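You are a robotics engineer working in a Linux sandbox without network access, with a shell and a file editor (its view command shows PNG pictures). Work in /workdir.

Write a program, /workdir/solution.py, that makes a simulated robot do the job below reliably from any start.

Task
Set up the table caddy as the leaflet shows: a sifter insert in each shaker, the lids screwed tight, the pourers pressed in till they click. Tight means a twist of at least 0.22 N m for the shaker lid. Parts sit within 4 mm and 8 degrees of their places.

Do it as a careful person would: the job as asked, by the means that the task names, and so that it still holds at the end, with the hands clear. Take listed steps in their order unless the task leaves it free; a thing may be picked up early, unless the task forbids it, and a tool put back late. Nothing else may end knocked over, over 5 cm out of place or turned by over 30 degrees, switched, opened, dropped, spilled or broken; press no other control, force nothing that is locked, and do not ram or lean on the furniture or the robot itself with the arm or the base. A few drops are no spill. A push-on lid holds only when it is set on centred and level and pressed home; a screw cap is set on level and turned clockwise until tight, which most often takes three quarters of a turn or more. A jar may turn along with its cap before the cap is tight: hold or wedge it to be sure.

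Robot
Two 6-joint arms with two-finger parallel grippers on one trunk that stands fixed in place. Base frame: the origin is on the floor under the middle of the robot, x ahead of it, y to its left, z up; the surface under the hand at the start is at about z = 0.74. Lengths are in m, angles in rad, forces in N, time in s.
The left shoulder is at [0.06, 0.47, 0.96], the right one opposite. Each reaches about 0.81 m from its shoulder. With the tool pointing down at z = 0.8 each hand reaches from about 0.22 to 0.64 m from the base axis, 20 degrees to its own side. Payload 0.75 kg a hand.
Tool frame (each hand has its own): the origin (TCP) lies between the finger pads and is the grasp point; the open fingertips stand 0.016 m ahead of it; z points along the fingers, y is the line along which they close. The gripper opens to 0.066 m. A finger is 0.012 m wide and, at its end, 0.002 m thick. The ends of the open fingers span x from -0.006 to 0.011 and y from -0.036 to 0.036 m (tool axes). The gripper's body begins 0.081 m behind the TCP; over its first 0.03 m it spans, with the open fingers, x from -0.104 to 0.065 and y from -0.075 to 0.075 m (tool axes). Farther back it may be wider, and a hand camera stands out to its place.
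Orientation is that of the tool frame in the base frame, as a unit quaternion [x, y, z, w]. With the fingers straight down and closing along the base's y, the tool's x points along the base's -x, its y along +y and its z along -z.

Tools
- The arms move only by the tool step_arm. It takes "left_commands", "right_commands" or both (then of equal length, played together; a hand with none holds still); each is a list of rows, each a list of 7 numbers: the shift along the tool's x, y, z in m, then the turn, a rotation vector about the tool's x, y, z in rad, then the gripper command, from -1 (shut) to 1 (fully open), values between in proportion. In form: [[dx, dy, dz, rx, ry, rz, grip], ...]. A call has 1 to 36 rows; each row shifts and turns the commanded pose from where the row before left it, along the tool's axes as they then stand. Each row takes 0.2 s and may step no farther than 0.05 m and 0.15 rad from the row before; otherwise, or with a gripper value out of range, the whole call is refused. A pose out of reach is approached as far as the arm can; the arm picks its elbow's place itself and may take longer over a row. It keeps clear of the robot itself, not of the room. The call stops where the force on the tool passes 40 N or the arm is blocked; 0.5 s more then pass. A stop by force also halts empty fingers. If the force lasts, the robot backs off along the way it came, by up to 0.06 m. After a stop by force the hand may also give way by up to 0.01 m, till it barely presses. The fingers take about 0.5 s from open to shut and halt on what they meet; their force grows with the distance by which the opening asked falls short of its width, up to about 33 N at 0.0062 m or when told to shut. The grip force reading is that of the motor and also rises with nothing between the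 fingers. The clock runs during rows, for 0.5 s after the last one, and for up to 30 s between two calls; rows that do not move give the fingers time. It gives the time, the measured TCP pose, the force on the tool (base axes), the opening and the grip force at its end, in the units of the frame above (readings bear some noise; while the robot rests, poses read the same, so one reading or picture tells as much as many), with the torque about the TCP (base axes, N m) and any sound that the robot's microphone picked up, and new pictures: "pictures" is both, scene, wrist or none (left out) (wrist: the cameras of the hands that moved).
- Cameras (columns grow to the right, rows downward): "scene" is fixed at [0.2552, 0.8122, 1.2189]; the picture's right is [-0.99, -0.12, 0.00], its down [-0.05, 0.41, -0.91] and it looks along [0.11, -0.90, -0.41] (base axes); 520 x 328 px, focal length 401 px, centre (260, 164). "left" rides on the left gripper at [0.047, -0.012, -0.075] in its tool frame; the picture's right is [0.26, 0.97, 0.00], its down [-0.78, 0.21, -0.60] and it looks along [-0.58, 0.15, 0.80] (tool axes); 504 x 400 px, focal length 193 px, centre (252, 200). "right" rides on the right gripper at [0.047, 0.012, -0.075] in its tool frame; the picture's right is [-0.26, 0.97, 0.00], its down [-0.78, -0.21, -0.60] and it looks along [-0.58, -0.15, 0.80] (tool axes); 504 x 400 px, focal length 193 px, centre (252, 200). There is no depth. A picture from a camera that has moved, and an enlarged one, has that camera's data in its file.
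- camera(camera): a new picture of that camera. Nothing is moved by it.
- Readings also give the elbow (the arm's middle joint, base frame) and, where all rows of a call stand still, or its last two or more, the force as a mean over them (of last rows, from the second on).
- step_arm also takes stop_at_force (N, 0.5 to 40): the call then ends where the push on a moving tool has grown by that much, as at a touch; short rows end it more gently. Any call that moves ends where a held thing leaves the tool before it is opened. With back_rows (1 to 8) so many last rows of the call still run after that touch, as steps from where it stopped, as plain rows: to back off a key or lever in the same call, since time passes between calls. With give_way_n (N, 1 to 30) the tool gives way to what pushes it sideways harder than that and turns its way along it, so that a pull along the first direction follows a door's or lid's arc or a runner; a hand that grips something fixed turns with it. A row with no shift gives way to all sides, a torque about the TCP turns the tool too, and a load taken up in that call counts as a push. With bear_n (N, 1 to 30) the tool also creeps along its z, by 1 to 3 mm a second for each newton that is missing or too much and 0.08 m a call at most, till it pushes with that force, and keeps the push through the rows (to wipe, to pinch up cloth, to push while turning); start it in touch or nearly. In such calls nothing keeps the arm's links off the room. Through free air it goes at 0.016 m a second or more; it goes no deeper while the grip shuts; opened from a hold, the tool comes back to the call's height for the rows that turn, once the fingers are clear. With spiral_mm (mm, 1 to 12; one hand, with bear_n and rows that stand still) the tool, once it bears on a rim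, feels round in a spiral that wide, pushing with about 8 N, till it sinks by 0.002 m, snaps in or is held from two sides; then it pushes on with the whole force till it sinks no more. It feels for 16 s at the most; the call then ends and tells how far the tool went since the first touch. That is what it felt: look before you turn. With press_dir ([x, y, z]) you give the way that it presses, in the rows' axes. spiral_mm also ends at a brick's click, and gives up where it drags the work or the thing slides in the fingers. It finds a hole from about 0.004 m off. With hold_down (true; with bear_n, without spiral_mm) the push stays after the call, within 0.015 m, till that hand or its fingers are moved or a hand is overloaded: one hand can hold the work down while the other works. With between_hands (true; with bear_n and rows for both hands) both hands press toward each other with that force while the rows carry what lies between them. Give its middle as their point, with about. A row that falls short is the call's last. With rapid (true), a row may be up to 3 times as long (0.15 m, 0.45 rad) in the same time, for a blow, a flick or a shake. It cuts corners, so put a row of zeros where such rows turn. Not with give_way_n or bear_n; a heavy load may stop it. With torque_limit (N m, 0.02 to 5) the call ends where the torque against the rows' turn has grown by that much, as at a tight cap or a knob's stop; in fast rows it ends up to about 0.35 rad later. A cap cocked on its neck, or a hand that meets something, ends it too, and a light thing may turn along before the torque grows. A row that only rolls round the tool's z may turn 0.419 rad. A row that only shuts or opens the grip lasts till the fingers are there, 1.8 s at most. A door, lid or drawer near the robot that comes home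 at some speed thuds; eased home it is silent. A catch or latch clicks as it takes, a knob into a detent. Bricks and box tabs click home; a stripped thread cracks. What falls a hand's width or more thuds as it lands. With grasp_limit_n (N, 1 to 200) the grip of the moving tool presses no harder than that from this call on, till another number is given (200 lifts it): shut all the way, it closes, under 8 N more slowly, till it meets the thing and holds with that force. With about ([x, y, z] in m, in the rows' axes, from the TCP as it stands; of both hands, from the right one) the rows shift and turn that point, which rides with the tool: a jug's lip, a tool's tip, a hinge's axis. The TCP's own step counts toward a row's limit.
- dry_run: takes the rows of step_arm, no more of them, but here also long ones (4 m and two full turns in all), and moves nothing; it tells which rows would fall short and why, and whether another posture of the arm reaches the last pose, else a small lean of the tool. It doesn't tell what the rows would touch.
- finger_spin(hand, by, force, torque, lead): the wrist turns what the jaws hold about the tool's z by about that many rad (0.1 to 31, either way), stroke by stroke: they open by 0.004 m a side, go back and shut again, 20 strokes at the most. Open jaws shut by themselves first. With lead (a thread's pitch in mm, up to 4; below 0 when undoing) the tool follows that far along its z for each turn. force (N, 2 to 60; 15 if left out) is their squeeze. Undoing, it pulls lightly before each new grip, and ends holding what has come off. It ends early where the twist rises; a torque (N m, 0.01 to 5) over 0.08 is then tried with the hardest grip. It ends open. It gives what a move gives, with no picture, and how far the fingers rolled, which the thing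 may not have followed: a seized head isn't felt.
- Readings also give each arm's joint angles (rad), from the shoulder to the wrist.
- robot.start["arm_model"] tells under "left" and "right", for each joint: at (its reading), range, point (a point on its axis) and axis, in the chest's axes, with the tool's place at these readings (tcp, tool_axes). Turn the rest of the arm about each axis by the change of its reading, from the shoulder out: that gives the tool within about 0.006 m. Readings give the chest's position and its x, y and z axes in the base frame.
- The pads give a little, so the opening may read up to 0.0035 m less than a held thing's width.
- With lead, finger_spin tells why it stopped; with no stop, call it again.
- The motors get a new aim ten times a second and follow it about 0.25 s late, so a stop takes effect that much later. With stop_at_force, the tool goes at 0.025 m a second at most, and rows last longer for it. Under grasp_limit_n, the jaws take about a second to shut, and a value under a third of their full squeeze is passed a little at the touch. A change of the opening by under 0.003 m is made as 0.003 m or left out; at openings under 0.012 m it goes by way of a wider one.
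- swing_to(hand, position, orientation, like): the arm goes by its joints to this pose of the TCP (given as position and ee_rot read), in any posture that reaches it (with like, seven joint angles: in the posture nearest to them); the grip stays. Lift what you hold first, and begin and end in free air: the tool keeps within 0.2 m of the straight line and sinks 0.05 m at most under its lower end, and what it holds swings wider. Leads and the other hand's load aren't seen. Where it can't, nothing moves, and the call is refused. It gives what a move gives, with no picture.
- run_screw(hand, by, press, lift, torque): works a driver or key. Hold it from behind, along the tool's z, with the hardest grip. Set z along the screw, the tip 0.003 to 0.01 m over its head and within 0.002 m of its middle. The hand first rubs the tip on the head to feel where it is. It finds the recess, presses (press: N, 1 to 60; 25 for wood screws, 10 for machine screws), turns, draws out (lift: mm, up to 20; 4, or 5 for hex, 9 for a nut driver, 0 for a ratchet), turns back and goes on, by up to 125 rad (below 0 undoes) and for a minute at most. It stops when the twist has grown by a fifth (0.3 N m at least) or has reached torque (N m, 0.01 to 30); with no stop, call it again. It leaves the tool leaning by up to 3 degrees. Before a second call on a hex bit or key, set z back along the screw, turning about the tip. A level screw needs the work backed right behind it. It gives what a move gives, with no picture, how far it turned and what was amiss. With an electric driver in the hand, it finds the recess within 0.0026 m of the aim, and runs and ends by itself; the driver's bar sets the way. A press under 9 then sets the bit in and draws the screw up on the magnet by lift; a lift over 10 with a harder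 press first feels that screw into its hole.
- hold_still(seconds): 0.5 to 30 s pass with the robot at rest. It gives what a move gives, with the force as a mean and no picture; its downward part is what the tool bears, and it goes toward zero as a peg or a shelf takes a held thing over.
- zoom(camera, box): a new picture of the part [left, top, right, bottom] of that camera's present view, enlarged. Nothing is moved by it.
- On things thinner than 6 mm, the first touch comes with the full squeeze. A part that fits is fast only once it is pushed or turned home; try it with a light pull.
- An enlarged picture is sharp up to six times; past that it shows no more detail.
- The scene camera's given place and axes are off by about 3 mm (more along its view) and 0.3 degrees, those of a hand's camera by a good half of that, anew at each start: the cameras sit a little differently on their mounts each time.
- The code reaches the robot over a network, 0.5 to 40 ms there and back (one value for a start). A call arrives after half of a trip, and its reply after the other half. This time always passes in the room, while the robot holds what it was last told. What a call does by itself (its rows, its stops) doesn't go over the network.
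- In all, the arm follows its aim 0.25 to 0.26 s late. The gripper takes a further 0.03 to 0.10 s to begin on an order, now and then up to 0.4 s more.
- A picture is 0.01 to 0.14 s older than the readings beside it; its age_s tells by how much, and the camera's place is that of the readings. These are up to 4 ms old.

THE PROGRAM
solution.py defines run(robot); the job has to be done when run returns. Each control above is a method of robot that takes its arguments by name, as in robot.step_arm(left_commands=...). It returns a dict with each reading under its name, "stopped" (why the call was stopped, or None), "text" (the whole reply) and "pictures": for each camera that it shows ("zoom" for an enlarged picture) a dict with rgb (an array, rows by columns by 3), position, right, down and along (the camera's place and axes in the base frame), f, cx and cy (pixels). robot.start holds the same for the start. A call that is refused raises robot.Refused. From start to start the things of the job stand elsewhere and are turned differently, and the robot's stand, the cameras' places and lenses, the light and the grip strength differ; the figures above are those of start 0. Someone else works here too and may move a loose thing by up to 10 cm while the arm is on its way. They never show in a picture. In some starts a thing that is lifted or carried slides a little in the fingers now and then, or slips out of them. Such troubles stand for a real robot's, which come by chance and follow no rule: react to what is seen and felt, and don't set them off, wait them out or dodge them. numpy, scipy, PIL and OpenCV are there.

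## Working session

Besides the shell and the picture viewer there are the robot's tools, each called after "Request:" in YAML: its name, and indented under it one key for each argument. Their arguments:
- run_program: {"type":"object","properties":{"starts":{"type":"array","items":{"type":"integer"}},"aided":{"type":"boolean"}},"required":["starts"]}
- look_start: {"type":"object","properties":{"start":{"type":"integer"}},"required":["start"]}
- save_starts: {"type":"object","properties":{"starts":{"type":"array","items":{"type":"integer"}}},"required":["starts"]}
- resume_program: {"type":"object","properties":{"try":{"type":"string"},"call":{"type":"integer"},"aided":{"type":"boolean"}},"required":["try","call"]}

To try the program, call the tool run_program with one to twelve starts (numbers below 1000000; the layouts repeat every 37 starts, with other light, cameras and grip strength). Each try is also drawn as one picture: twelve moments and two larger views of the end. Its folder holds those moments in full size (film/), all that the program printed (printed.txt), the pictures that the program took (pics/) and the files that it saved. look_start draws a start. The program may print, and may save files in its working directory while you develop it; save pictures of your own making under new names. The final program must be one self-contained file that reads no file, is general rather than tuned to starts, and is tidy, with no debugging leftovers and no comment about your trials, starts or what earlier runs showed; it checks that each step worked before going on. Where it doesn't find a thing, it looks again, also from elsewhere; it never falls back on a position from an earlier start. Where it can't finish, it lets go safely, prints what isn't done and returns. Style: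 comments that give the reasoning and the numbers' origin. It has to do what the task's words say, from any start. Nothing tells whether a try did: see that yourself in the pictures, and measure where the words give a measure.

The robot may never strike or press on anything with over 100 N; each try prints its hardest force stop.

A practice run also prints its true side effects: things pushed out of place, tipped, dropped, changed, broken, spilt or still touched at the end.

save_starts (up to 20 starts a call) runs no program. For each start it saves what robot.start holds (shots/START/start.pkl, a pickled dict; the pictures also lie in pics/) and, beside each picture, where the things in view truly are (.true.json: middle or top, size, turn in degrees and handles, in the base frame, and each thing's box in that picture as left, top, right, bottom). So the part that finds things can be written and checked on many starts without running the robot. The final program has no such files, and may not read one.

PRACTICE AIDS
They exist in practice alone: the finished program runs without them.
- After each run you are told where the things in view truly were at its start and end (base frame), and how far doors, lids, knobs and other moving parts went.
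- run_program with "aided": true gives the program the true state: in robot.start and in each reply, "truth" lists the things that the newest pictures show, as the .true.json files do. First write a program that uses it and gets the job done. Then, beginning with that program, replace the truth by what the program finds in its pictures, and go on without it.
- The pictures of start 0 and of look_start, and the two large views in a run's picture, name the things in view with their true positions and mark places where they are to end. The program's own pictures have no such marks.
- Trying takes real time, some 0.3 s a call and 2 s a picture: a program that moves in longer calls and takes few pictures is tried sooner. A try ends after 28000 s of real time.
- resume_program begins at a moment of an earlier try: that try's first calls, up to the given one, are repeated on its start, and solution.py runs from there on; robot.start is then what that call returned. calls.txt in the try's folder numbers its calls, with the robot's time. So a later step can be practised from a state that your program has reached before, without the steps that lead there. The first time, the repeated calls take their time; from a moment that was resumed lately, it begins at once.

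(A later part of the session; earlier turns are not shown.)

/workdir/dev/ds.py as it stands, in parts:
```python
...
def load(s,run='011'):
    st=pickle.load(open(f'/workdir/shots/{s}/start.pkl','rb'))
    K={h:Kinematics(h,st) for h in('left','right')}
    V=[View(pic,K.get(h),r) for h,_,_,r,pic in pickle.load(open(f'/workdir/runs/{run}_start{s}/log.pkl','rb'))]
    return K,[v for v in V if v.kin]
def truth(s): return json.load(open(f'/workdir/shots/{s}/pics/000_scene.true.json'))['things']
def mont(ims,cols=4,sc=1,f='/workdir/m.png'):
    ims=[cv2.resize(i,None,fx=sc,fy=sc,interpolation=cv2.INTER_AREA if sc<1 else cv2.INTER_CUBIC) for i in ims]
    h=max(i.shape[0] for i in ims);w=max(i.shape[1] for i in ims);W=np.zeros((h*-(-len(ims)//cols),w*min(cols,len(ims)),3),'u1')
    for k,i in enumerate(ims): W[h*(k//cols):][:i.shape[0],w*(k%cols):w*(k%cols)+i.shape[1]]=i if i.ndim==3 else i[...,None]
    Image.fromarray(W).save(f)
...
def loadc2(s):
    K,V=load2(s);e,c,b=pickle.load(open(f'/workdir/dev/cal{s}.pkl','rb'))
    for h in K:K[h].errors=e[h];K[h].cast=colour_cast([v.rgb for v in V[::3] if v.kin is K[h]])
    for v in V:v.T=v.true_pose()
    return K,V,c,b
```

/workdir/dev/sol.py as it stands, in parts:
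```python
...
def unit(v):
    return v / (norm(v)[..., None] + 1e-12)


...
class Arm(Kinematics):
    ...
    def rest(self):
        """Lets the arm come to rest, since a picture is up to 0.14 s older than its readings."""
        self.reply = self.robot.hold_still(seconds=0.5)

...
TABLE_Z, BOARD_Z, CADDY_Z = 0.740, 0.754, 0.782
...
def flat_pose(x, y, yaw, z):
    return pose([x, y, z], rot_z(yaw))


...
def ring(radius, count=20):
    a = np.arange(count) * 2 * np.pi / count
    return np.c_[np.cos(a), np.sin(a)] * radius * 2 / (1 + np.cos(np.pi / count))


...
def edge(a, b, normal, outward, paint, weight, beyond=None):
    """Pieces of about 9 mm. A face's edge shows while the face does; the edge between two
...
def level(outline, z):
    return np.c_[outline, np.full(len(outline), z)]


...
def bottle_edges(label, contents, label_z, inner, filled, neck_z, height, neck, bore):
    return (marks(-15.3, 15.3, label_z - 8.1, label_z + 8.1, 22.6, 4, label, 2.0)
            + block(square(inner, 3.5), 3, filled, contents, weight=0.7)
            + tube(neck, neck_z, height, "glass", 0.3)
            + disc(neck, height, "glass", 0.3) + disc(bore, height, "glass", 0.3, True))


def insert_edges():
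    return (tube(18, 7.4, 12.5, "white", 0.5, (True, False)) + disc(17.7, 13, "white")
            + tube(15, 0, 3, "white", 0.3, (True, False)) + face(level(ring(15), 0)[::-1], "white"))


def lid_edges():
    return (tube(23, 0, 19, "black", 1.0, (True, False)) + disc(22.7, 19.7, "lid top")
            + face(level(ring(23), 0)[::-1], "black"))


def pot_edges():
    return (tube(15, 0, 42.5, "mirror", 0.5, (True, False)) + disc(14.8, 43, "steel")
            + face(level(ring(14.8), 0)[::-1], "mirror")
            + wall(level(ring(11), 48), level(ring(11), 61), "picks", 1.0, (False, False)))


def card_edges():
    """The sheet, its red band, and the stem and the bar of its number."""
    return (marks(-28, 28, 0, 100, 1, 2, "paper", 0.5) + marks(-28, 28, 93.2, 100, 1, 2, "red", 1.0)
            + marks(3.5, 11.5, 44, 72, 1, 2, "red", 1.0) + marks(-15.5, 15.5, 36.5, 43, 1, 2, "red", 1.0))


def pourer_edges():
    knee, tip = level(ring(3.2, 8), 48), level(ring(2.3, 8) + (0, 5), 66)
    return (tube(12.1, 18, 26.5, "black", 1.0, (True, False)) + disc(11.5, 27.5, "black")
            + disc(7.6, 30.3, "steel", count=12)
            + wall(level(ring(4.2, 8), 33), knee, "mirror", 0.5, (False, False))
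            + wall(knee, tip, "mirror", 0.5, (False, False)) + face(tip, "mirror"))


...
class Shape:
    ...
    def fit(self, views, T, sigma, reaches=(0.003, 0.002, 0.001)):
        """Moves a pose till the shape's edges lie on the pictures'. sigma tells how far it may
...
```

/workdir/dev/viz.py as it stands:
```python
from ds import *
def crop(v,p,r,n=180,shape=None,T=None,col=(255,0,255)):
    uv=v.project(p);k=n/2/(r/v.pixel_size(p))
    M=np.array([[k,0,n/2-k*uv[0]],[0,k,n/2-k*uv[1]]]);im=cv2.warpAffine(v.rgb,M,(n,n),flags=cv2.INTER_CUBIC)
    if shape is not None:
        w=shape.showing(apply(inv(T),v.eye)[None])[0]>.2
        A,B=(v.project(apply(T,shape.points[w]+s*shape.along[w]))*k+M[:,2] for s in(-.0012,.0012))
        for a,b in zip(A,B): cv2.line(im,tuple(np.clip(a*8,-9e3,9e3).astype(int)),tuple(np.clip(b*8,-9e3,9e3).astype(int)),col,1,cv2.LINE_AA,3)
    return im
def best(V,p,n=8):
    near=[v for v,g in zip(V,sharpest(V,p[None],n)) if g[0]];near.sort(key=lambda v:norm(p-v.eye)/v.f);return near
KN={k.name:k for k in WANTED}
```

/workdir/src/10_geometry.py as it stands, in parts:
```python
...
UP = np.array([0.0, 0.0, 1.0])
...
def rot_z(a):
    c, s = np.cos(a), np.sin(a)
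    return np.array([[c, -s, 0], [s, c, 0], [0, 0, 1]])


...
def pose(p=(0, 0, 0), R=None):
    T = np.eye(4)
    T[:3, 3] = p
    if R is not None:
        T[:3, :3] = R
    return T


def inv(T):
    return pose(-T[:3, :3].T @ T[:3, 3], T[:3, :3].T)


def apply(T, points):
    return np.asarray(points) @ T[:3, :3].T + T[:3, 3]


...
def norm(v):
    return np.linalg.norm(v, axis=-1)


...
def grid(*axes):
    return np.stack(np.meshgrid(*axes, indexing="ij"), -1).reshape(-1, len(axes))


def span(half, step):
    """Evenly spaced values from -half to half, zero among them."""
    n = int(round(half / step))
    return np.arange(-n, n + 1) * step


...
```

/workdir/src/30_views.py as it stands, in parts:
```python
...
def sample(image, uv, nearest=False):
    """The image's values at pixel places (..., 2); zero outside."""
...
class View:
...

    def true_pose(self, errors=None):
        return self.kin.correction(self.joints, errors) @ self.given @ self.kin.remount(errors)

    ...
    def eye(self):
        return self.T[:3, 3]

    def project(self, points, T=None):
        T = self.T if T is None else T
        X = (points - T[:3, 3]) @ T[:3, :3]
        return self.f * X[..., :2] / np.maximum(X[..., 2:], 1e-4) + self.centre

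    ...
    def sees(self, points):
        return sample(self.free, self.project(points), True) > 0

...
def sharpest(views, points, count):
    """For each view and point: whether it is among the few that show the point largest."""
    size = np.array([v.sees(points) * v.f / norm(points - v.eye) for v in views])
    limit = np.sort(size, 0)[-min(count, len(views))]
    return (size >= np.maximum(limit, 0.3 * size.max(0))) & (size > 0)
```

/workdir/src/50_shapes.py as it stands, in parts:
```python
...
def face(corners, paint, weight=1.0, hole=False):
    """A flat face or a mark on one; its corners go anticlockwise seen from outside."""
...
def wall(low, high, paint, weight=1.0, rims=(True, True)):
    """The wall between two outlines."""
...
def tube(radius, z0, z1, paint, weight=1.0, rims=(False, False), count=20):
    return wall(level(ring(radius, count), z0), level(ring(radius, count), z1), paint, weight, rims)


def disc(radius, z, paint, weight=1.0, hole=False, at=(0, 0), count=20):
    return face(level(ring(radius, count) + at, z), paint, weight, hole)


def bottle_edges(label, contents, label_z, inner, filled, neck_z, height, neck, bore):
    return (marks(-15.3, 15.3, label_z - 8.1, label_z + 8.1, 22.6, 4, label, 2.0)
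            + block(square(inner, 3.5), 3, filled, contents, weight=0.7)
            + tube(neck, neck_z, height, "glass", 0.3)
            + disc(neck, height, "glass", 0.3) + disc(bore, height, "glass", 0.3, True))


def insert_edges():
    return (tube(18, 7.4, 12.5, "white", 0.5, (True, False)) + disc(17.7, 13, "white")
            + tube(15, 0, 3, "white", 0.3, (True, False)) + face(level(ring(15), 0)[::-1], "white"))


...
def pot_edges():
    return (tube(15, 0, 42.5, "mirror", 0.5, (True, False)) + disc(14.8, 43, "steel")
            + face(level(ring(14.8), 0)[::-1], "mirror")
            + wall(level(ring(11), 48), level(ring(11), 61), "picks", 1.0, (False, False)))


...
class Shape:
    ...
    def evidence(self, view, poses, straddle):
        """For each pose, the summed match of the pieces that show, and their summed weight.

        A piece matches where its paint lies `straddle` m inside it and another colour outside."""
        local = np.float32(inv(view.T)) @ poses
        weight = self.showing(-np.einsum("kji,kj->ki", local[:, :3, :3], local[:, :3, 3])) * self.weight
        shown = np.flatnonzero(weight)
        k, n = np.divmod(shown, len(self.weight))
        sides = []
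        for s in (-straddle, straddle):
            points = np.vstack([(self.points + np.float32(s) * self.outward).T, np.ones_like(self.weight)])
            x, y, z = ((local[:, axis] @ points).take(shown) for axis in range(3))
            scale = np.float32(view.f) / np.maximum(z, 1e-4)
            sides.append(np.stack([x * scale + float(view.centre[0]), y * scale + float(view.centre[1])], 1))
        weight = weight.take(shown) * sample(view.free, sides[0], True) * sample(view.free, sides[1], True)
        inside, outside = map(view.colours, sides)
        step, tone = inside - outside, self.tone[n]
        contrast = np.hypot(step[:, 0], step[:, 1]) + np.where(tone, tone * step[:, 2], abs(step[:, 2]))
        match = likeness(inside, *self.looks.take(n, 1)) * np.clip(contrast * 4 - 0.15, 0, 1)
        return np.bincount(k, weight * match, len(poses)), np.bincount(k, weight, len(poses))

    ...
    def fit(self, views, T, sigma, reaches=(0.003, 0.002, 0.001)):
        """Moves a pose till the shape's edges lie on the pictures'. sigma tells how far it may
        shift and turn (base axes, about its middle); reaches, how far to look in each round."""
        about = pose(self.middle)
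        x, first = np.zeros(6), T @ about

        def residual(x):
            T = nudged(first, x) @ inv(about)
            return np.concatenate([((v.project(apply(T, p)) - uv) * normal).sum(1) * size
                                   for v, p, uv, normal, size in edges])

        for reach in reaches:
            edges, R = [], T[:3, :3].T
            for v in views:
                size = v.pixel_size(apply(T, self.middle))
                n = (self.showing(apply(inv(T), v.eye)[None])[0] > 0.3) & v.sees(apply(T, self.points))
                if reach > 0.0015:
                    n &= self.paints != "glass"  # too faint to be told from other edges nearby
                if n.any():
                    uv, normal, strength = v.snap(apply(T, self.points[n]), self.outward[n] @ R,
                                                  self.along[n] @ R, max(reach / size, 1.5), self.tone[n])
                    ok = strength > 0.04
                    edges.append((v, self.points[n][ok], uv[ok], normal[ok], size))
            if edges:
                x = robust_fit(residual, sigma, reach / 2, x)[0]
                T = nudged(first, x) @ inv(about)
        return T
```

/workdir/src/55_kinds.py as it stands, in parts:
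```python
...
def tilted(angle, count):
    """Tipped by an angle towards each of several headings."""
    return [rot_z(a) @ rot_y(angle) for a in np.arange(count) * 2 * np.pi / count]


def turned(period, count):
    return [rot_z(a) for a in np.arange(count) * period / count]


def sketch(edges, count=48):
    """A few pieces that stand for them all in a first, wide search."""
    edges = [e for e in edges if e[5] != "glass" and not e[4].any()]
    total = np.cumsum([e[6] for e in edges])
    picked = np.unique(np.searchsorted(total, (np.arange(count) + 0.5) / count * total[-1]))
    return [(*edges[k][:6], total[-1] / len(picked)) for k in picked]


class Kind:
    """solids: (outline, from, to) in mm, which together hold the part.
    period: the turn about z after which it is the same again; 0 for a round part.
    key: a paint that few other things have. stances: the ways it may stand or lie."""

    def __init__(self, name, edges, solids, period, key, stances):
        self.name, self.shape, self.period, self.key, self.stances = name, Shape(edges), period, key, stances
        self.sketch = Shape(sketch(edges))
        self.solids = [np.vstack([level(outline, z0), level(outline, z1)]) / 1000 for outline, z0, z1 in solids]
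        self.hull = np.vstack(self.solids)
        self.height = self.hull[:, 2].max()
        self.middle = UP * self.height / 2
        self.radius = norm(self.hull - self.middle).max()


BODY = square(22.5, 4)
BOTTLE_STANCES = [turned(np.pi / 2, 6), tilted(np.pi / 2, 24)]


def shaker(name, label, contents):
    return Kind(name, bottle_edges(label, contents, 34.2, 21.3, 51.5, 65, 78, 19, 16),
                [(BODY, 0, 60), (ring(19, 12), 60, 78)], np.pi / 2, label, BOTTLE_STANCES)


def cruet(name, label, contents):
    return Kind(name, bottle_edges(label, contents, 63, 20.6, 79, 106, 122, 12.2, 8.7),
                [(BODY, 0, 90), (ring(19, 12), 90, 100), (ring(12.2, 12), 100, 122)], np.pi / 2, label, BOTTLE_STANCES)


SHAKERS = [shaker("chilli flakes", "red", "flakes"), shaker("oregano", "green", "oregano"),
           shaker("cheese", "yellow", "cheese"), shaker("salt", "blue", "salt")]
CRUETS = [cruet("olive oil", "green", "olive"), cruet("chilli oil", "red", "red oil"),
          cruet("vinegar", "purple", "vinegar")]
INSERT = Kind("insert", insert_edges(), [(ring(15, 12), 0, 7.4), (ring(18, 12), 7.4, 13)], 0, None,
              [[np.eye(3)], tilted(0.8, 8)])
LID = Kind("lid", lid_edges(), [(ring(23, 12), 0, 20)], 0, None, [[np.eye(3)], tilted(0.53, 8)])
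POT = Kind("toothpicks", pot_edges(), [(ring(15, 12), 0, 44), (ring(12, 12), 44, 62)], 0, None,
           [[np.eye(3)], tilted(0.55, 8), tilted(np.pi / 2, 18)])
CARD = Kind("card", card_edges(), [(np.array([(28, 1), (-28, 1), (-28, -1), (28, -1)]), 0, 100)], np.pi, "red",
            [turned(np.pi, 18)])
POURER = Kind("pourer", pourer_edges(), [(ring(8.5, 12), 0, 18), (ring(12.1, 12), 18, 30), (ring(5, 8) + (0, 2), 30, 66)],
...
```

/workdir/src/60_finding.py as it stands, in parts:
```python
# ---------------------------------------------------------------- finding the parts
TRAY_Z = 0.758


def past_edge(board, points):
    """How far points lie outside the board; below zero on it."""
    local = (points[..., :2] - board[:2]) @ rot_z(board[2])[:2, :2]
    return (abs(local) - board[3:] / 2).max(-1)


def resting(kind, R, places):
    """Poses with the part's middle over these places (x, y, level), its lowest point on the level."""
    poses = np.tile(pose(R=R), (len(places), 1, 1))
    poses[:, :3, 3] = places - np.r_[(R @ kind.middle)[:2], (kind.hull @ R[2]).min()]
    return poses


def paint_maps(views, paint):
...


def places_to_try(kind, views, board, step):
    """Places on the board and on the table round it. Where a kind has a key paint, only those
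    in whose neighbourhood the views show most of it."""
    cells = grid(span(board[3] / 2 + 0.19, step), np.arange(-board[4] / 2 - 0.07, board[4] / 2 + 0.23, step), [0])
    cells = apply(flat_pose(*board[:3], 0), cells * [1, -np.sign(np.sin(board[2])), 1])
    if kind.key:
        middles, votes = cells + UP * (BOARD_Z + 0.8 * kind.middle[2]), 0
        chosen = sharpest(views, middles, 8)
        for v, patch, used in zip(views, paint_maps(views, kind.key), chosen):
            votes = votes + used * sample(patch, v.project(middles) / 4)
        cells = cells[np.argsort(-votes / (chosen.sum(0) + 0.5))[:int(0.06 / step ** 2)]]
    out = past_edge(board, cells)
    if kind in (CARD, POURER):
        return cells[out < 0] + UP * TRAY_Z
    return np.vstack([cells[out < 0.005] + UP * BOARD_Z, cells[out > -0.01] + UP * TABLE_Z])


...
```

View /workdir/m.png

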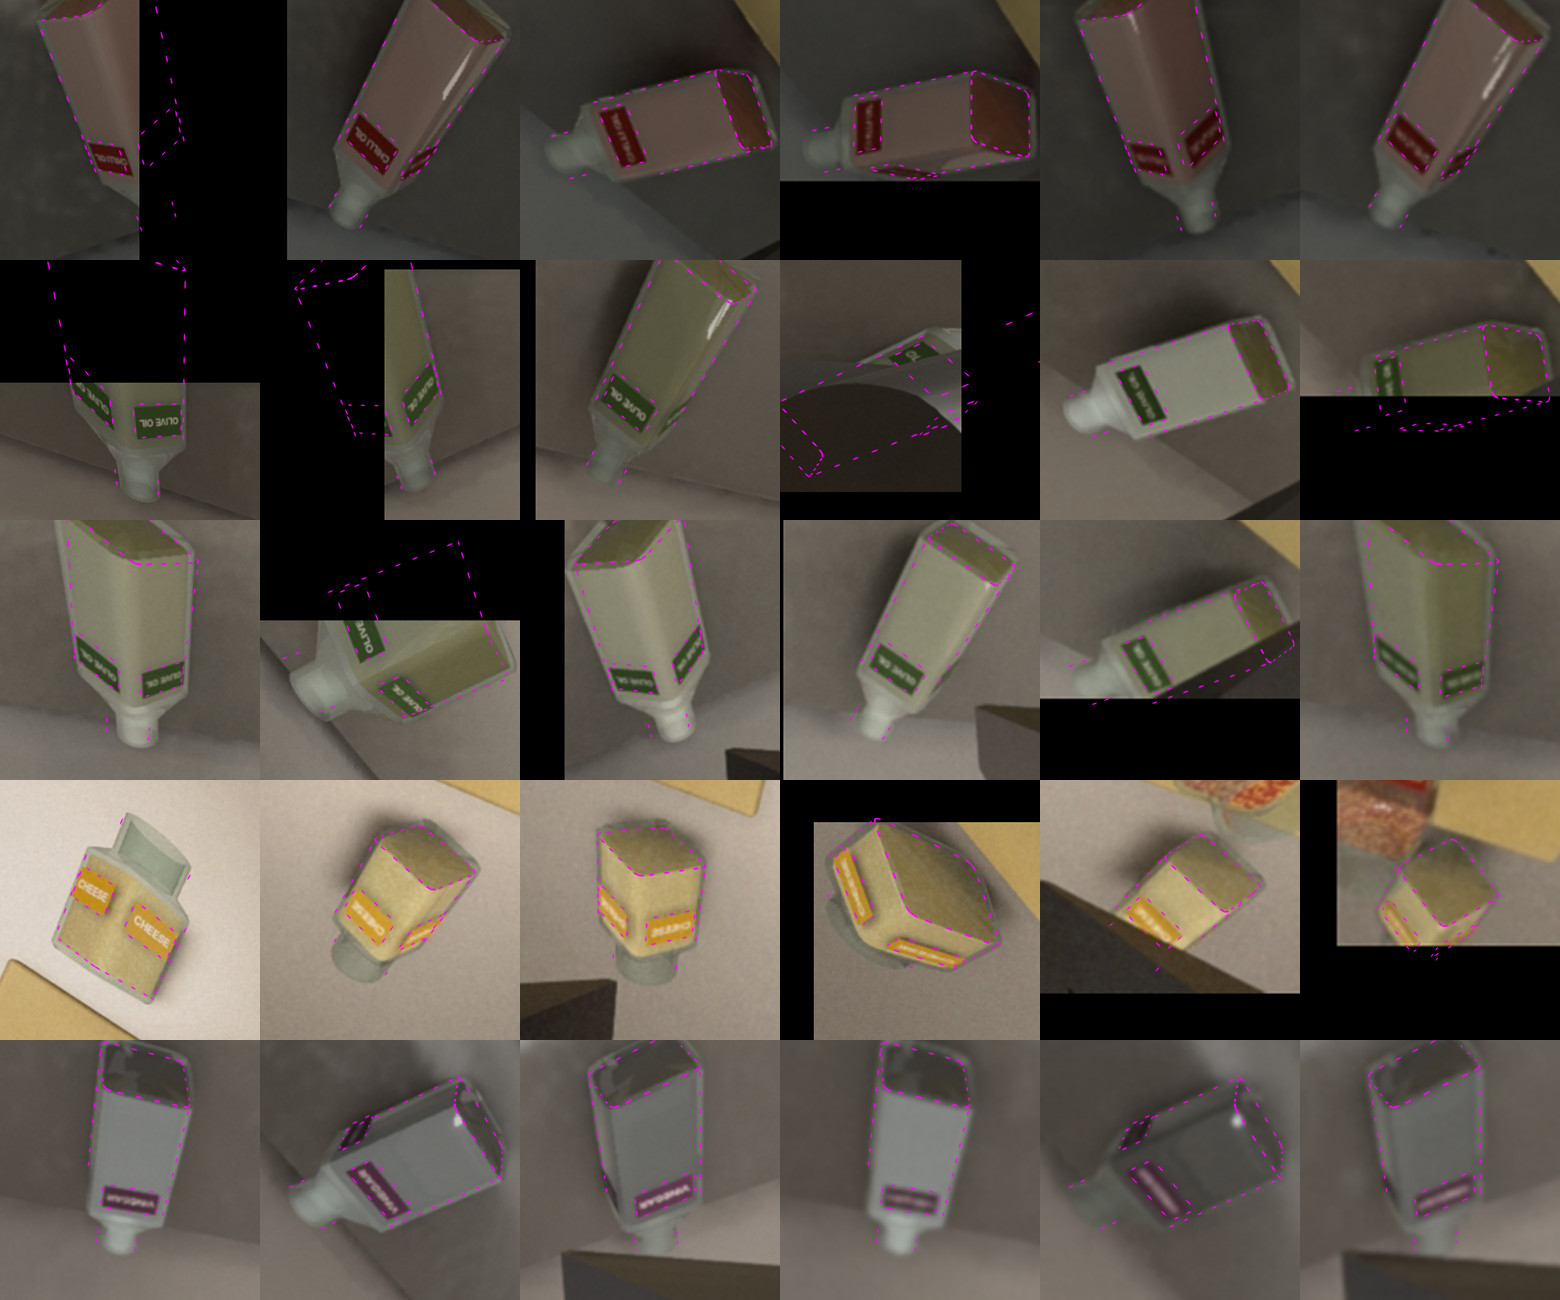

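```bash
cd /workdir
python3 - <<'F'
s=open('src/55_kinds.py').read()
a=s.index('class Kind');
s=s[:a]+'''class Kind:
    """solids: (outline, from, to) in mm, which together hold the part.
    period: the turn about z after which it is the same again; 0 for a round part.
    key: a paint that few other things have. stances: the ways it may stand or lie.
    sure: a match that only the true part reaches; other places stay under 0.7 of it."""

    def __init__(self, name, edges, solids, period, key, stances, sure):
        self.name, self.period, self.key, self.stances, self.sure = name, period, key, stances, sure
        self.shape, self.sketch = Shape(edges), Shape(sketch(edges))
        self.solids = [np.vstack([level(outline, z0), level(outline, z1)]) / 1000 for outline, z0, z1 in solids]
        self.hull = np.vstack(self.solids)
        self.height = self.hull[:, 2].max()
        self.middle = UP * self.height / 2
        self.radius = norm(self.hull - self.middle).max()


# A bottle is square with cut corners. It stands, lies on a side, or lies on a cut corner.
BODY = np.array([(22.5, 17.5), (17.5, 22.5), (-17.5, 22.5), (-22.5, 17.5)])
BODY = np.vstack([BODY, -BODY])
BOTTLE_STANCES = [turned(np.pi / 2, 6), tilted(np.pi / 2, 24), [R @ rot_z(np.pi / 4) for R in tilted(np.pi / 2, 24)]]


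def shaker(name, label, contents):
    return Kind(name, bottle_edges(label, contents, 34.2, 21.3, 51.5, 65, 78, 19, 16),
                [(BODY, 0, 60), (ring(19, 12), 60, 78)], np.pi / 2, label, BOTTLE_STANCES, 0.4)


def cruet(name, label, contents):
    return Kind(name, bottle_edges(label, contents, 63, 20.6, 79, 106, 122, 12.2, 8.7),
                [(BODY, 0, 90), (ring(19, 12), 90, 100), (ring(12.2, 12), 100, 122)], np.pi / 2, label,
                BOTTLE_STANCES, 0.4)


SHAKERS = [shaker("chilli flakes", "red", "flakes"), shaker("oregano", "green", "oregano"),
           shaker("cheese", "yellow", "cheese"), shaker("salt", "blue", "salt")]
CRUETS = [cruet("olive oil", "green", "olive"), cruet("chilli oil", "red", "red oil"),
          cruet("vinegar", "purple", "vinegar")]
# Lids and inserts that have slid off the board lean on its edge.
INSERT = Kind("insert", insert_edges(), [(ring(15, 12), 0, 7.4), (ring(18, 12), 7.4, 13)], 0, None,
              [[np.eye(3)], tilted(0.8, 12)], 0.55)
LID = Kind("lid", lid_edges(), [(ring(23, 12), 0, 20)], 0, None, [[np.eye(3)], tilted(0.53, 12)], 0.65)
POT = Kind("toothpicks", pot_edges(), [(ring(15, 12), 0, 44), (ring(12, 12), 44, 62)], 0, None,
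           [[np.eye(3)], tilted(np.pi / 2, 18), tilted(0.55, 8)], 0.45)
CARD = Kind("card", card_edges(), [(np.array([(28, 1), (-28, 1), (-28, -1), (28, -1)]), 0, 100)], np.pi, None,
            [turned(np.pi, 18)], 0.3)
POURER = Kind("pourer", pourer_edges(), [(ring(8.5, 12), 0, 18), (ring(12.1, 12), 18, 30), (ring(5, 8) + (0, 2), 30, 66)],
              2 * np.pi, None, [[np.eye(3)]], 0.45)
WANTED = {**dict.fromkeys(SHAKERS + CRUETS, 1), LID: 4, INSERT: 4, POURER: 3, CARD: 1, POT: 1}
'''
open('src/55_kinds.py','w').write(s)
s=open('src/60_finding.py').read()
a=s.index('def places_to_try')
s=s[:a]+'''def hide(views, solids):
    """Takes what is already known out of the pictures, so that it is not found again as something else."""
    for v in views:
        for corners in solids:
            if (apply(inv(v.T), corners)[:, 2] > 0.02).all():
                cv2.fillConvexPoly(v.free, cv2.convexHull(np.round(v.project(corners)).astype(np.int32)), 0)


def table_cells(board, step):
    """Places on the board and on the table round it, which ends 7 cm before the board."""
    cells = grid(span(board[3] / 2 + 0.22, step), np.arange(-board[4] / 2 - 0.07, board[4] / 2 + 0.23, step), [0])
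    return apply(flat_pose(*board[:3], 0), cells * [1, -np.sign(np.sin(board[2])), 1])


def keyed(kind, views, cells, area):
    """The cells, of this many m2, in whose neighbourhood the views show most of a kind's key paint."""
    middles, votes = cells + UP * (BOARD_Z + 0.03), 0
    chosen = sharpest(views, middles, 8)
    for v, patch, used in zip(views, paint_maps(views, kind.key), chosen):
        votes = votes + used * sample(patch, v.project(middles) / 4)
    return cells[np.argsort(-votes / (chosen.sum(0) + 0.5))[:int(area / SEARCH_STEP ** 2)]]


def with_levels(kind, board, cells):
    """Each cell with the heights that a part may rest at there."""
    out = past_edge(board, cells)
    if kind in (CARD, POURER):
        return cells[out < 0] + UP * TRAY_Z
    return np.vstack([cells[out < 0.005] + UP * BOARD_Z, cells[out > -0.015] + UP * TABLE_Z])


def polish(kind, views, T, far, turn, step):
    """The best pose on a fine grid near T, then fitted to the edges; and its match."""
    middle = apply(T, kind.middle)
    views = [v for v, good in zip(views, sharpest(views, middle[None], 8)) if good[0]]
    if not views:
        return 0.0, T
    shifts = grid(span(far, step), span(far, step), [0])
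    poses = np.vstack([np.tile(pose(middle, rot_z(yaw)) @ pose(-middle) @ T, (len(shifts), 1, 1)) for yaw in span(turn, 0.08)])
    poses[:, :3, 3] += np.tile(shifts, (len(poses) // len(shifts), 1))
    T = poses[kind.shape.match(views, poses, 1.3 * step).argmax()]
    tilt = 0.08 if 0.1 < abs(T[2, 2]) < 0.99 else 0.01  # only a leaning part is free in its tilt
    T = kind.shape.fit(views, T, [0.004, 0.004, 0.002, tilt, tilt, 0.06 if turn else 1e-4])
    return kind.shape.match(views, T[None], 0.002)[0], T


def sightings(kind, stance, views, places, count):
    """The best few places for one stance, as (match, pose)."""
    if not len(places):
        return []
    poses = np.vstack([resting(kind, R, places) for R in stance])
    poses = poses[np.argsort(-kind.sketch.match(views, poses, 0.004, 4))[:150 * count]]
    scores = kind.shape.match(views, poses, 0.004)
    middles = poses[:, :3, :3] @ kind.middle + poses[:, :3, 3]
    found = []
    for _ in range(count):
        k = scores.argmax()
        if scores[k] > 0.1:
            found.append(polish(kind, views, poses[k], 0.005, 0.16 if len(stance) > 1 else 0, 0.0025))
        scores[norm(middles - middles[k]) < 0.025] = 0
    return found


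def look_round(kind, views, board, middle, far):
    """The best (match, pose) in any stance within `far` of a place."""
    cells = grid(span(far, SEARCH_STEP), span(far, SEARCH_STEP), [0]) + middle * [1, 1, 0]
    found = [f for stance in kind.stances for f in sightings(kind, stance, views, with_levels(kind, board, cells), 1)]
    return max(found, key=lambda f: f[0], default=(0.0, None))


def find_parts(views, board, wanted, known):
    """Finds so many parts of each kind, beside the known solids; returns (kind, pose, match) for each.

    Standing parts on the board come first, being quick to find, and the search widens for the rest."""
    views = [v.copy() for v in views]
    hide(views, known)
    cells, found = table_cells(board, SEARCH_STEP), []
    for wide, share in ((False, 1.0), (True, 1.0), (True, 0.7)):
        for kind, count in wanted.items():
            missing = count - sum(k is kind for k, _, _ in found)
            if not missing:
                continue
            some = cells if wide else cells[past_edge(board, cells) < 0.01]
            places = with_levels(kind, board, keyed(kind, views, some, 0.06) if kind.key else some)
            seen = [f for stance in kind.stances[:None if wide else 1]
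                    for f in sightings(kind, stance, views, places, missing + 1)]
            for match, T in sorted(seen, key=lambda f: -f[0]):
                middle = apply(T, kind.middle)
                if not missing or match < 0.7 * kind.sure or not any(v.sees(middle) for v in views):
                    continue
                match, T = max(polish(kind, views, T, 0, 0, 0.002), look_round(kind, views, board, middle, 0.007),
                               key=lambda f: f[0])
                if match > share * kind.sure:
                    found.append((kind, T, match))
                    hide(views, [apply(T, s) for s in kind.solids])
                    missing -= 1
    return found
'''
s=s.replace('TRAY_Z = 0.758','TRAY_Z = 0.758\nSEARCH_STEP = 0.007')
open('src/60_finding.py','w').write(s)
s=open('src/30_views.py').read()
s=s.replace('''    def true_pose(self, errors''','''    def copy(self):
        twin = copy.copy(self)
        twin.free = self.free.copy()
        return twin

    def true_pose(self, errors''')
open('src/30_views.py','w').write(s)
F
sed -i '1s/.*/import copy\nimport itertools/' src/10_geometry.py
cd dev; cat > t4.py <<'F'
from ds import *
import time
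NAMES={'chilli flakes':'chilli flakes shaker','oregano':'oregano','cheese':'cheese','salt':'salt','olive oil':'olive','chilli oil':'chilli oil','vinegar':'vinegar','insert':'insert','lid':'lid','toothpicks':'pot','card':'card','pourer':'pourer'}
for s in map(int,sys.argv[1:]):
    K,V,c,b=loadc2(s);TR=truth(s%37);off=np.r_[c[:2,3]-TR[0]['centre'][:2],0];t=time.process_time()
    box=apply(c,grid([-.145,.145],[-.08,.08],[-.028,0]))
    F=find_parts(V,b,WANTED,[box]);out=[];used=set()
    for kind,T,m in F:
        tr=[(norm(apply(T,kind.middle)-x['centre']-off),i,x) for i,x in enumerate(TR) if NAMES[kind.name] in x['name']]
        e,i,x=min(tr) if tr else (9,0,0);tilt=np.degrees(np.arccos(T[2,2]))
        if e<.02: used.add(i)
        out.append('%s%d%s%s'%(kind.name[:2]+kind.name[-1],m*100,'/%d'%tilt if tilt>4 else '',('*%d'%(e*1e3) if e>.0025 else '')+('!t%d'%x['tilt'] if abs(x['tilt']-tilt)>6 else '') if e<.02 else '?' if kind in(LID,POURER) else '(%.2f,%.2f)!!'%tuple(T[:2,3])))
    print(s,len(F),'%ds'%(time.process_time()-t),*out,'MISS',[x['name'] for i,x in enumerate(TR) if i and i not in used],flush=True)
    pickle.dump([(k.name,T) for k,T,m in F],open(f'found{s}.pkl','wb'))
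F
export OMP_NUM_THREADS=1 OPENBLAS_NUM_THREADS=1; (python3 t4.py 37 40 45 46 51 57 & sleep 2; python3 t4.py 61 62 64 65 71 73; wait)
```

```text
37 20 10s chs60*2 oro58 che68 sat49*3 oll61 vir57 lid81 lid79? lid76? int85 int84*2 int83 int81*2 por59? por58? por58? cad59 tos45*8!t31 chl69/87*4 lid82/31 MISS []
61 20 10s chs51*3 oro42 che58*2 sat53*3 chl50 lid83 lid79 lid74/34? lid72/32? int89*2 int87*4 int83 int80/21!t0 por63? por59? por57? cad49*2 tos55 vir52/86*5 oll37/87*4 MISS []
62 20 11s chs60*3 oro61 sat52*2 oll69 chl70 lid78 lid74? lid73? int79*3 int76*3 int73*3 int69/30*4!t0 por60? por58? por56? cad57/4 tos53 che75/87*4 vir46/90*6 lid79/29 MISS []
40 20 14s chs58*3 oro52*2 che56*3 sat50*3 chl61 lid82*2 lid77*2 lid75? lid65? int81 int77 int76*3 por65? por61? por57? cad48 tos54 oll51/88*3 vir43/87*3 int41/53(0.46,-0.22)!! MISS ['sifter insert']
45 20 12s chs59 oro55 che54 oll61 vir56 lid83? lid75 lid73 lid67? int84 int80 int77 int76 por60? por57? por58? cad64 sat54/86*2 chl60/88*4 tos67/91 MISS []
64 20 13s chs56 oro63 che67 sat43 chl63 vir68 lid84? lid80 lid78? int81 int80 int76 int74 por59? por55? por54? cad40 oll50/87*3 lid81/31 tos51/86 MISS []
46 20 13s chs52*3 oro55*2 che61*3 oll61*4 vir58 lid83*3 lid84? lid82*5 lid80? int88 int85*2 int82*3 por63? por61? por62? cad58*4 tos56*3 sat67/87*5 chl62/88*3 int52/45*3 MISS []
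65 20 20s chs54 oro51 che52 sat52 oll62 lid81 lid81 lid80/36? int81 int77 int73 int71/4*2 por62? por61? por46? cad52/4 chl62/88*3 vir49/87*5 lid81/31? tos40/87*3 MISS []
51 19 12s chs45 oro58 che62*2 sat47 chl61 vir55 lid79 lid77? lid71*3 lid68? int89*2 int82 int79/29!t0 por60? por58? por58? cad64 tos55 int46(0.47,-0.47)!! MISS ['sifter insert', 'olive oil cruet']
71 20 7s chs58 oro54 sat46 oll57*3 vir50*2 lid86 lid84? lid81 lid77? int84*3 int82 int81*3 int80*3 por65? por63? por60? cad51*4 tos48 che73/88 chl67/88*5 MISS []
57 20 15s chs55 oro48 che64 sat54 oll59 chl57 lid85 lid80? lid76 lid71? int87*3 int85 int86 int81 por62? por63? por63? cad39 vir53/87 tos42/89*17 MISS []
73 20 12s chs54*3 oro51*3 che53*5 sat47*4 vir52*4 lid80 lid80? lid77? lid73*2 int77 int71*4 int60/37*5!t45 por62? por61? por62? cad51*5 tos57*4 oll40/89*8 chl65/87*7 int53/43*4 MISS []
```

```bash
cd /workdir/dev; cat > t8.py <<'F'
from viz import *
ims=[]
for s,name,i in [(40,'insert',2),(51,'insert',2),(73,'insert',2),(51,'olive oil',0),(57,'toothpicks',0)]:
    K,V,c,b=loadc2(s);T=[T for n,T in pickle.load(open(f'gt{s}.pkl','rb')) if n==name][i];kind=KN[name];p=apply(T,kind.middle);near=best(V,p)
    m,T2=look_round(kind,V,b,p,.014);print(s,kind.shape.match(near,T[None],.002),m,T2[2],apply(T2,kind.middle)-p,len(near))
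    ims+=[crop(v,p,kind.radius*1.3,260,kind.shape,T2 if i==0 else T) for v in (near*6)[:6]]
mont(ims,6)
F
python3 t8.py
```

```text
40 [0.433] 0.44144512900969407 [-0.752 -0.031  0.659  0.752] [-0. -0.  0.] 8
51 [0.404] 0.4738805746800685 [-0.741 -0.084  0.667  0.753] [0.    0.    0.003] 8
73 [0.525] 0.5262105841528928 [-0.692 -0.043  0.72   0.75 ] [-0. -0. -0.] 8
51 [0.293] 0.29740147657792954 [-0.998 -0.037  0.043  0.763] [ 0. -0. -0.] 7
57 [0.487] 0.5187251251727635 [-1.    -0.003 -0.019  0.755] [ 0.     0.001 -0.   ] 8
```

View /workdir/m.png

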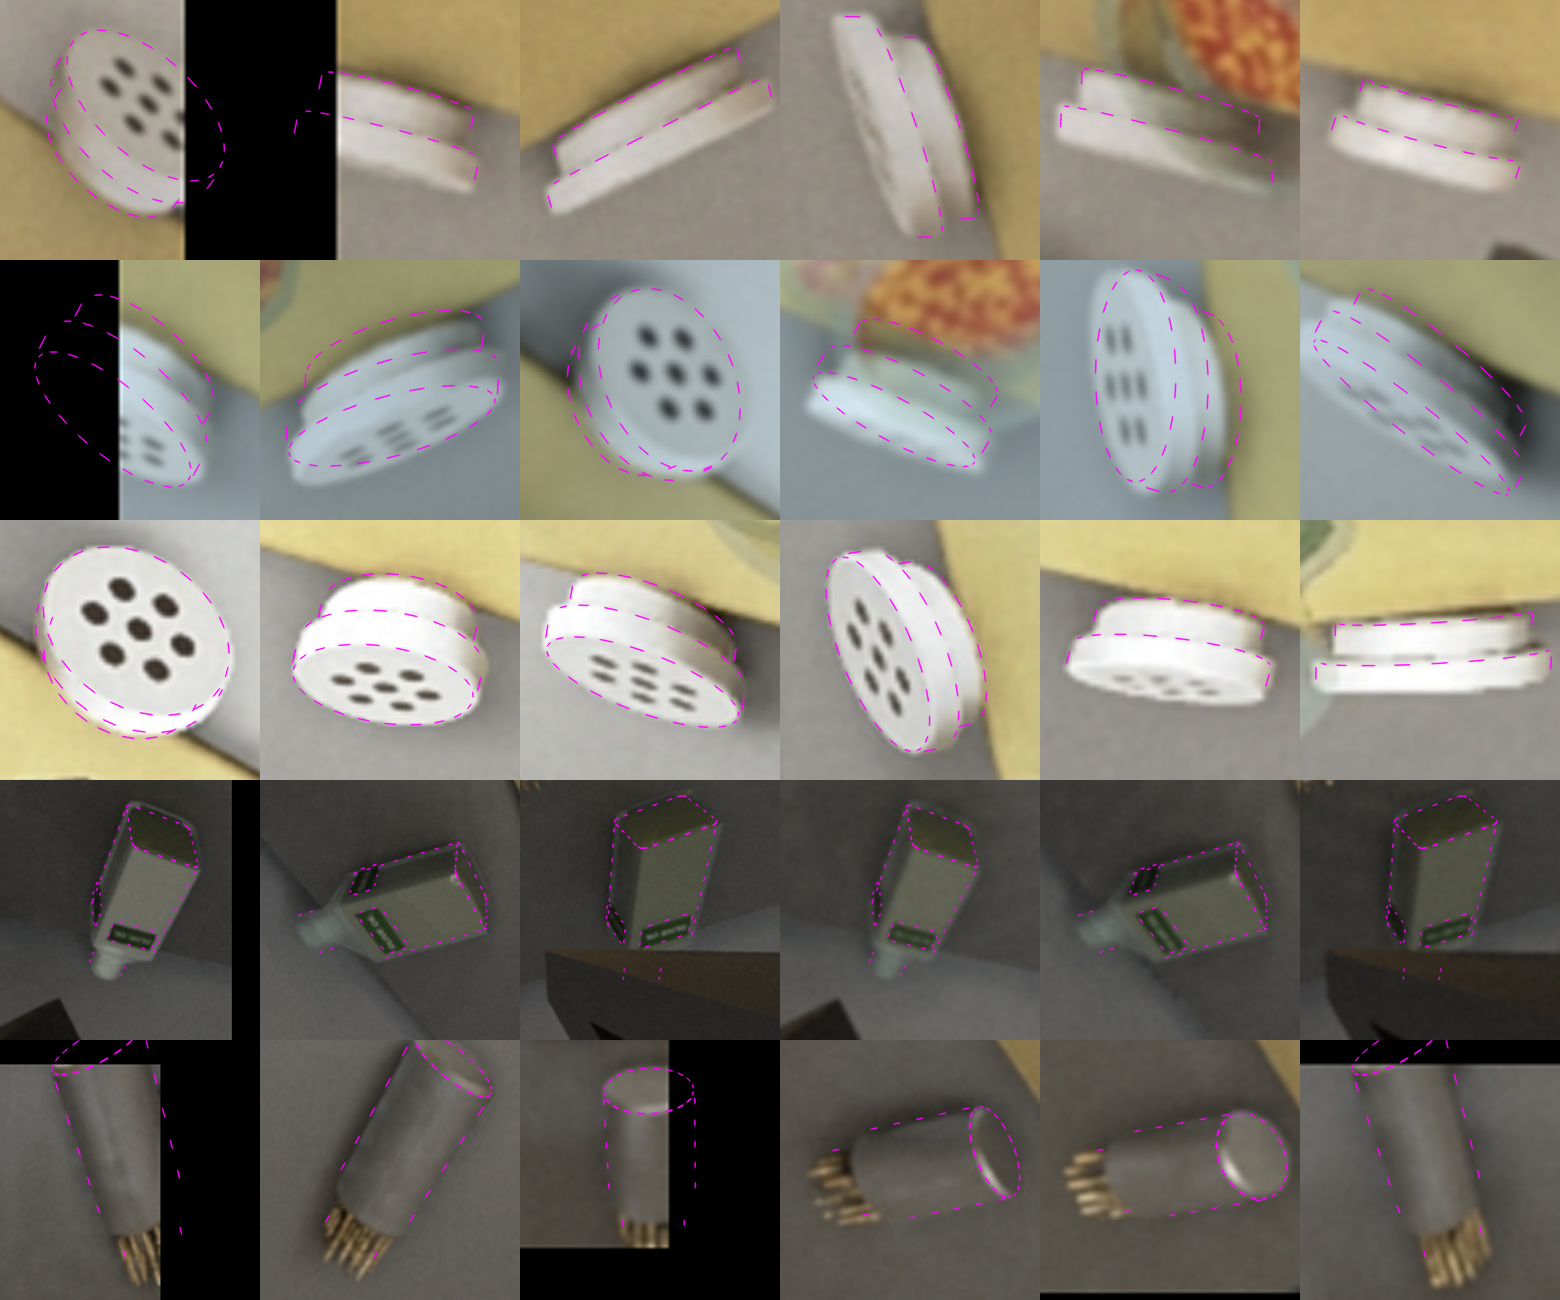

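```bash
cd /workdir; python3 - <<'F'
s=open('src/50_shapes.py').read()
s=s.replace('''def bottle_edges(''','''def skyline(radius, z, paint, weight=1.0):
    """The top rim of a round wall, where it is the part's outline."""
    corners = level(ring(radius), z)
    return sum((edge(a, b, n, unit(n + UP), paint, weight, UP) for a, b in zip(corners, np.roll(corners, -1, 0))
                for n in [np.cross(unit(b - a), UP)]), [])


def bottle_edges(''')
s=s.replace('''    return (tube(18, 7.4, 12.5, "white", 0.5, (True, False)) + disc(17.7, 13, "white")
            + tube(15, 0, 3, "white", 0.3, (True, False)) + face(level(ring(15), 0)[::-1], "white"))''',
'''    return (tube(18, 7.4, 12.5, "white", 0.3, (True, False)) + disc(17.7, 13, "white", 0.5) + skyline(17.8, 12.9, "white")
            + disc(2.4, 13, "black", 4.0, count=6)
            + tube(15, 0, 3, "white", 0.4, (True, False)) + face(level(ring(15), 0)[::-1], "white", 0.5))''')
s=s.replace('''wall(level(ring(11), 48), level(ring(11), 61), "picks", 1.0, (False, False)))''','''tube(11, 46, 61, "picks", 1.0, (True, True), 12))''')
s=s.replace('''        sides = []
        for s in (-straddle, straddle):
            points = np.vstack([(self.points + np.float32(s) * self.outward).T, np.ones_like(self.weight)])
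            x, y, z = ((local[:, axis] @ points).take(shown) for axis in range(3))
            scale = np.float32(view.f) / np.maximum(z, 1e-4)
            sides.append(np.stack([x * scale + float(view.centre[0]), y * scale + float(view.centre[1])], 1))
''','''        ends = []  # pixels as complex numbers
        for s in (0, straddle):
            points = np.vstack([(self.points + np.float32(s) * self.outward).T, np.ones_like(self.weight)])
            x, y, z = ((local[:, axis] @ points).take(shown) for axis in range(3))
            ends.append((x + 1j * y) * (np.float32(view.f) / np.maximum(z, 1e-4)) + complex(*view.centre))
        across = ends[1] - ends[0]
        across *= np.maximum(1.7 / (abs(across) + 1e-6), 1)  # a picture blurs an edge over 3 pixels
        sides = [uv.view(np.float32).reshape(-1, 2) for uv in (ends[0] - across, ends[0] + across)]
''')
s=s.replace('''                if reach > 0.0015:
                    n &= self.paints != "glass"  # too faint to be told from other edges nearby
''','''                n &= self.paints != "picks"  # they have no sharp outline
                if reach > 0.0015:
                    n &= self.paints != "glass"  # too faint to be told from other edges nearby
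''')
open('src/50_shapes.py','w').write(s)
s=open('src/60_finding.py').read()
s=s.replace("tilt = 0.08 if 0.1 < abs(T[2, 2]) < 0.99 else 0.01  # only a leaning part is free in its tilt\n    T = kind.shape.fit(views, T, [0.004, 0.004, 0.002, tilt, tilt, 0.06 if turn else 1e-4])",
"tilt = 0.08 if 0.1 < abs(T[2, 2]) < 0.99 else 1e-4  # only a leaning part is free in its tilt\n    T = kind.shape.fit(views, T, [0.004, 0.004, 0.002, tilt, tilt, 0.06 if turn else 1e-4])")
s=s.replace('''    return kind.shape.match(views, T[None], 0.002)[0], T
''','''    return kind.shape.match(views, T[None], 0.002)[0] * (0.93 if tilt > 0.01 else 1), T  # it fits more easily
''')
open('src/60_finding.py','w').write(s)
F
cd dev; export OMP_NUM_THREADS=1 OPENBLAS_NUM_THREADS=1; (python3 t4.py 37 40 45 46 51 57 & sleep 2; python3 t4.py 61 62 64 65 71 73; wait)
```

```text
37 20 7s chs62*2 oro58 che68 sat52*2 oll62 vir57 lid83? lid82 lid78? lid75/31 int82*2 int81*2 int71 int67*3 por59? por56? por57? cad48*3 tos48*9!t31 chl67/89*3 MISS []
61 20 8s chs52*2 oro43*2 che59*2 sat57*3 chl51 lid84 lid81 lid71/35? lid66/32? int88*2 int88*2 int87*4 int87 por62? por59? por56? cad37*2 tos53 oll43/89*3 vir51/89*4 MISS []
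40 20 10s chs58*3 oro53 che58 sat54*3 chl63 lid83*2 lid80? lid79? lid77*2 int80 int79 int77*3 por66? por60? por59? cad42*3 tos54 oll53/89*3 vir41/89 int59/49*4 MISS []
62 20 10s chs64*3 oro62*2 sat52*2 oll70 chl72 lid78 lid79? lid78? int76*3 int74*3 int66*3 int64/19*3!t0 por60? por57? por56? cad51*2 tos53 che72/89*3 vir46/90*6 lid75/29 MISS []
45 20 13s chs60 oro56 che55 oll61 vir58 lid83? lid77? lid77 lid74 int81 int79 int78 int77 por59? por57? por56? cad57 sat52/89 chl59/89*4 tos64/90*2 MISS []
64 20 15s chs57 oro64 che67 sat44 chl65 vir69 lid84 lid84? lid83? int81 int80 int78 int73 por59? por56? por55? cad41*3 oll51/89*3 lid76/31 tos47/89 MISS []
46 20 10s chs56*3 oro56*2 che65*3 oll63*4 vir61 lid85*3 lid84*4 lid83? lid81? int89*3 int86 int83*3 por63? por62? por59? cad51*2 tos53*3 sat67/89*5 chl60/89*3 int56(0.36,-0.43)!! MISS ['sifter insert']
51 19 12s chs46 oro59 che63*3 sat48 chl65 vir58 lid82 lid78? lid73*3 lid70? int88*2 int80 int78*3 por61? por57? por58? cad52 tos50 int47/47(0.66,-0.06)!! MISS ['sifter insert', 'olive oil cruet']
65 20 20s chs54 oro52 che54 sat52 oll64 lid83 lid82 lid75/36? int82 int83*2 int76 int71*2 por63? por62? por48? cad39*3 chl62/89*3 vir51/89*6 lid75/31? tos40/89*4 MISS []
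71 20 7s chs62 oro54 sat47 oll59*3 vir53*2 lid87? lid86 lid85 lid80? int83*3 int81*3 int81*3 int79 por65? por64? por60? cad49 tos47 che73/89 chl66/89*4 MISS []
57 20 11s chs56 oro46 che64 sat54 oll62 chl57*2 lid88 lid83? lid82 lid77? int89*2 int83 int82 int80 por62? por62? por62? cad38 vir52/89 tos60/90 MISS []
73 20 12s chs57*3 oro52*3 che53*5 sat50*3 vir53*4 lid84? lid84? lid82 lid74*2 int80*3 int77*4 por64? por61? por62? cad49*6 tos49*4 oll40/89*9 chl66/89*6 int63/44*5 int61/44*4 MISS []
```

```bash
cd /workdir/dev; cat > t9.py <<'F'
from ds import *
ims=[]
for s in map(int,sys.argv[1:]):
    K,V,c,b=loadc2(s);st=.003
    xs=np.arange(1.15,.15,-st);ys=np.arange(.8,-.9,-st);P=grid(xs,ys,[TABLE_Z]);acc=np.zeros((len(P),3));W=np.zeros(len(P))
    for v in V[::3]:
        w=v.sees(P)*(1/norm(P-v.eye))**6;acc+=w[:,None]*sample(v.rgb,v.project(P));W+=w
    im=(255*(acc/(W[:,None]+1e-9)/255)**.8).reshape(len(xs),len(ys),3).astype('u1').copy()
    for x in np.arange(.2,1.15,.1): im[int((1.15-x)/st),::4]=(255,0,0);cv2.putText(im,'%.1f'%x,(0,int((1.15-x)/st)),0,.35,(0,0,255))
    for y in np.arange(-.8,.8,.1): im[::4,int((.8-y)/st)]=(255,0,0);cv2.putText(im,'%.1f'%y,(int((.8-y)/st),10),0,.3,(0,0,255))
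    cv2.putText(im,'%d b %.3f %.3f %.1f'%(s,b[0],b[1],np.degrees(b[2])),(30,30),0,.5,(0,90,0));ims.append(im)
mont(ims,3)
F
python3 t9.py 37 40 45 46 51 57 61 62 64 65 71 73
```

```text
(no output)
```

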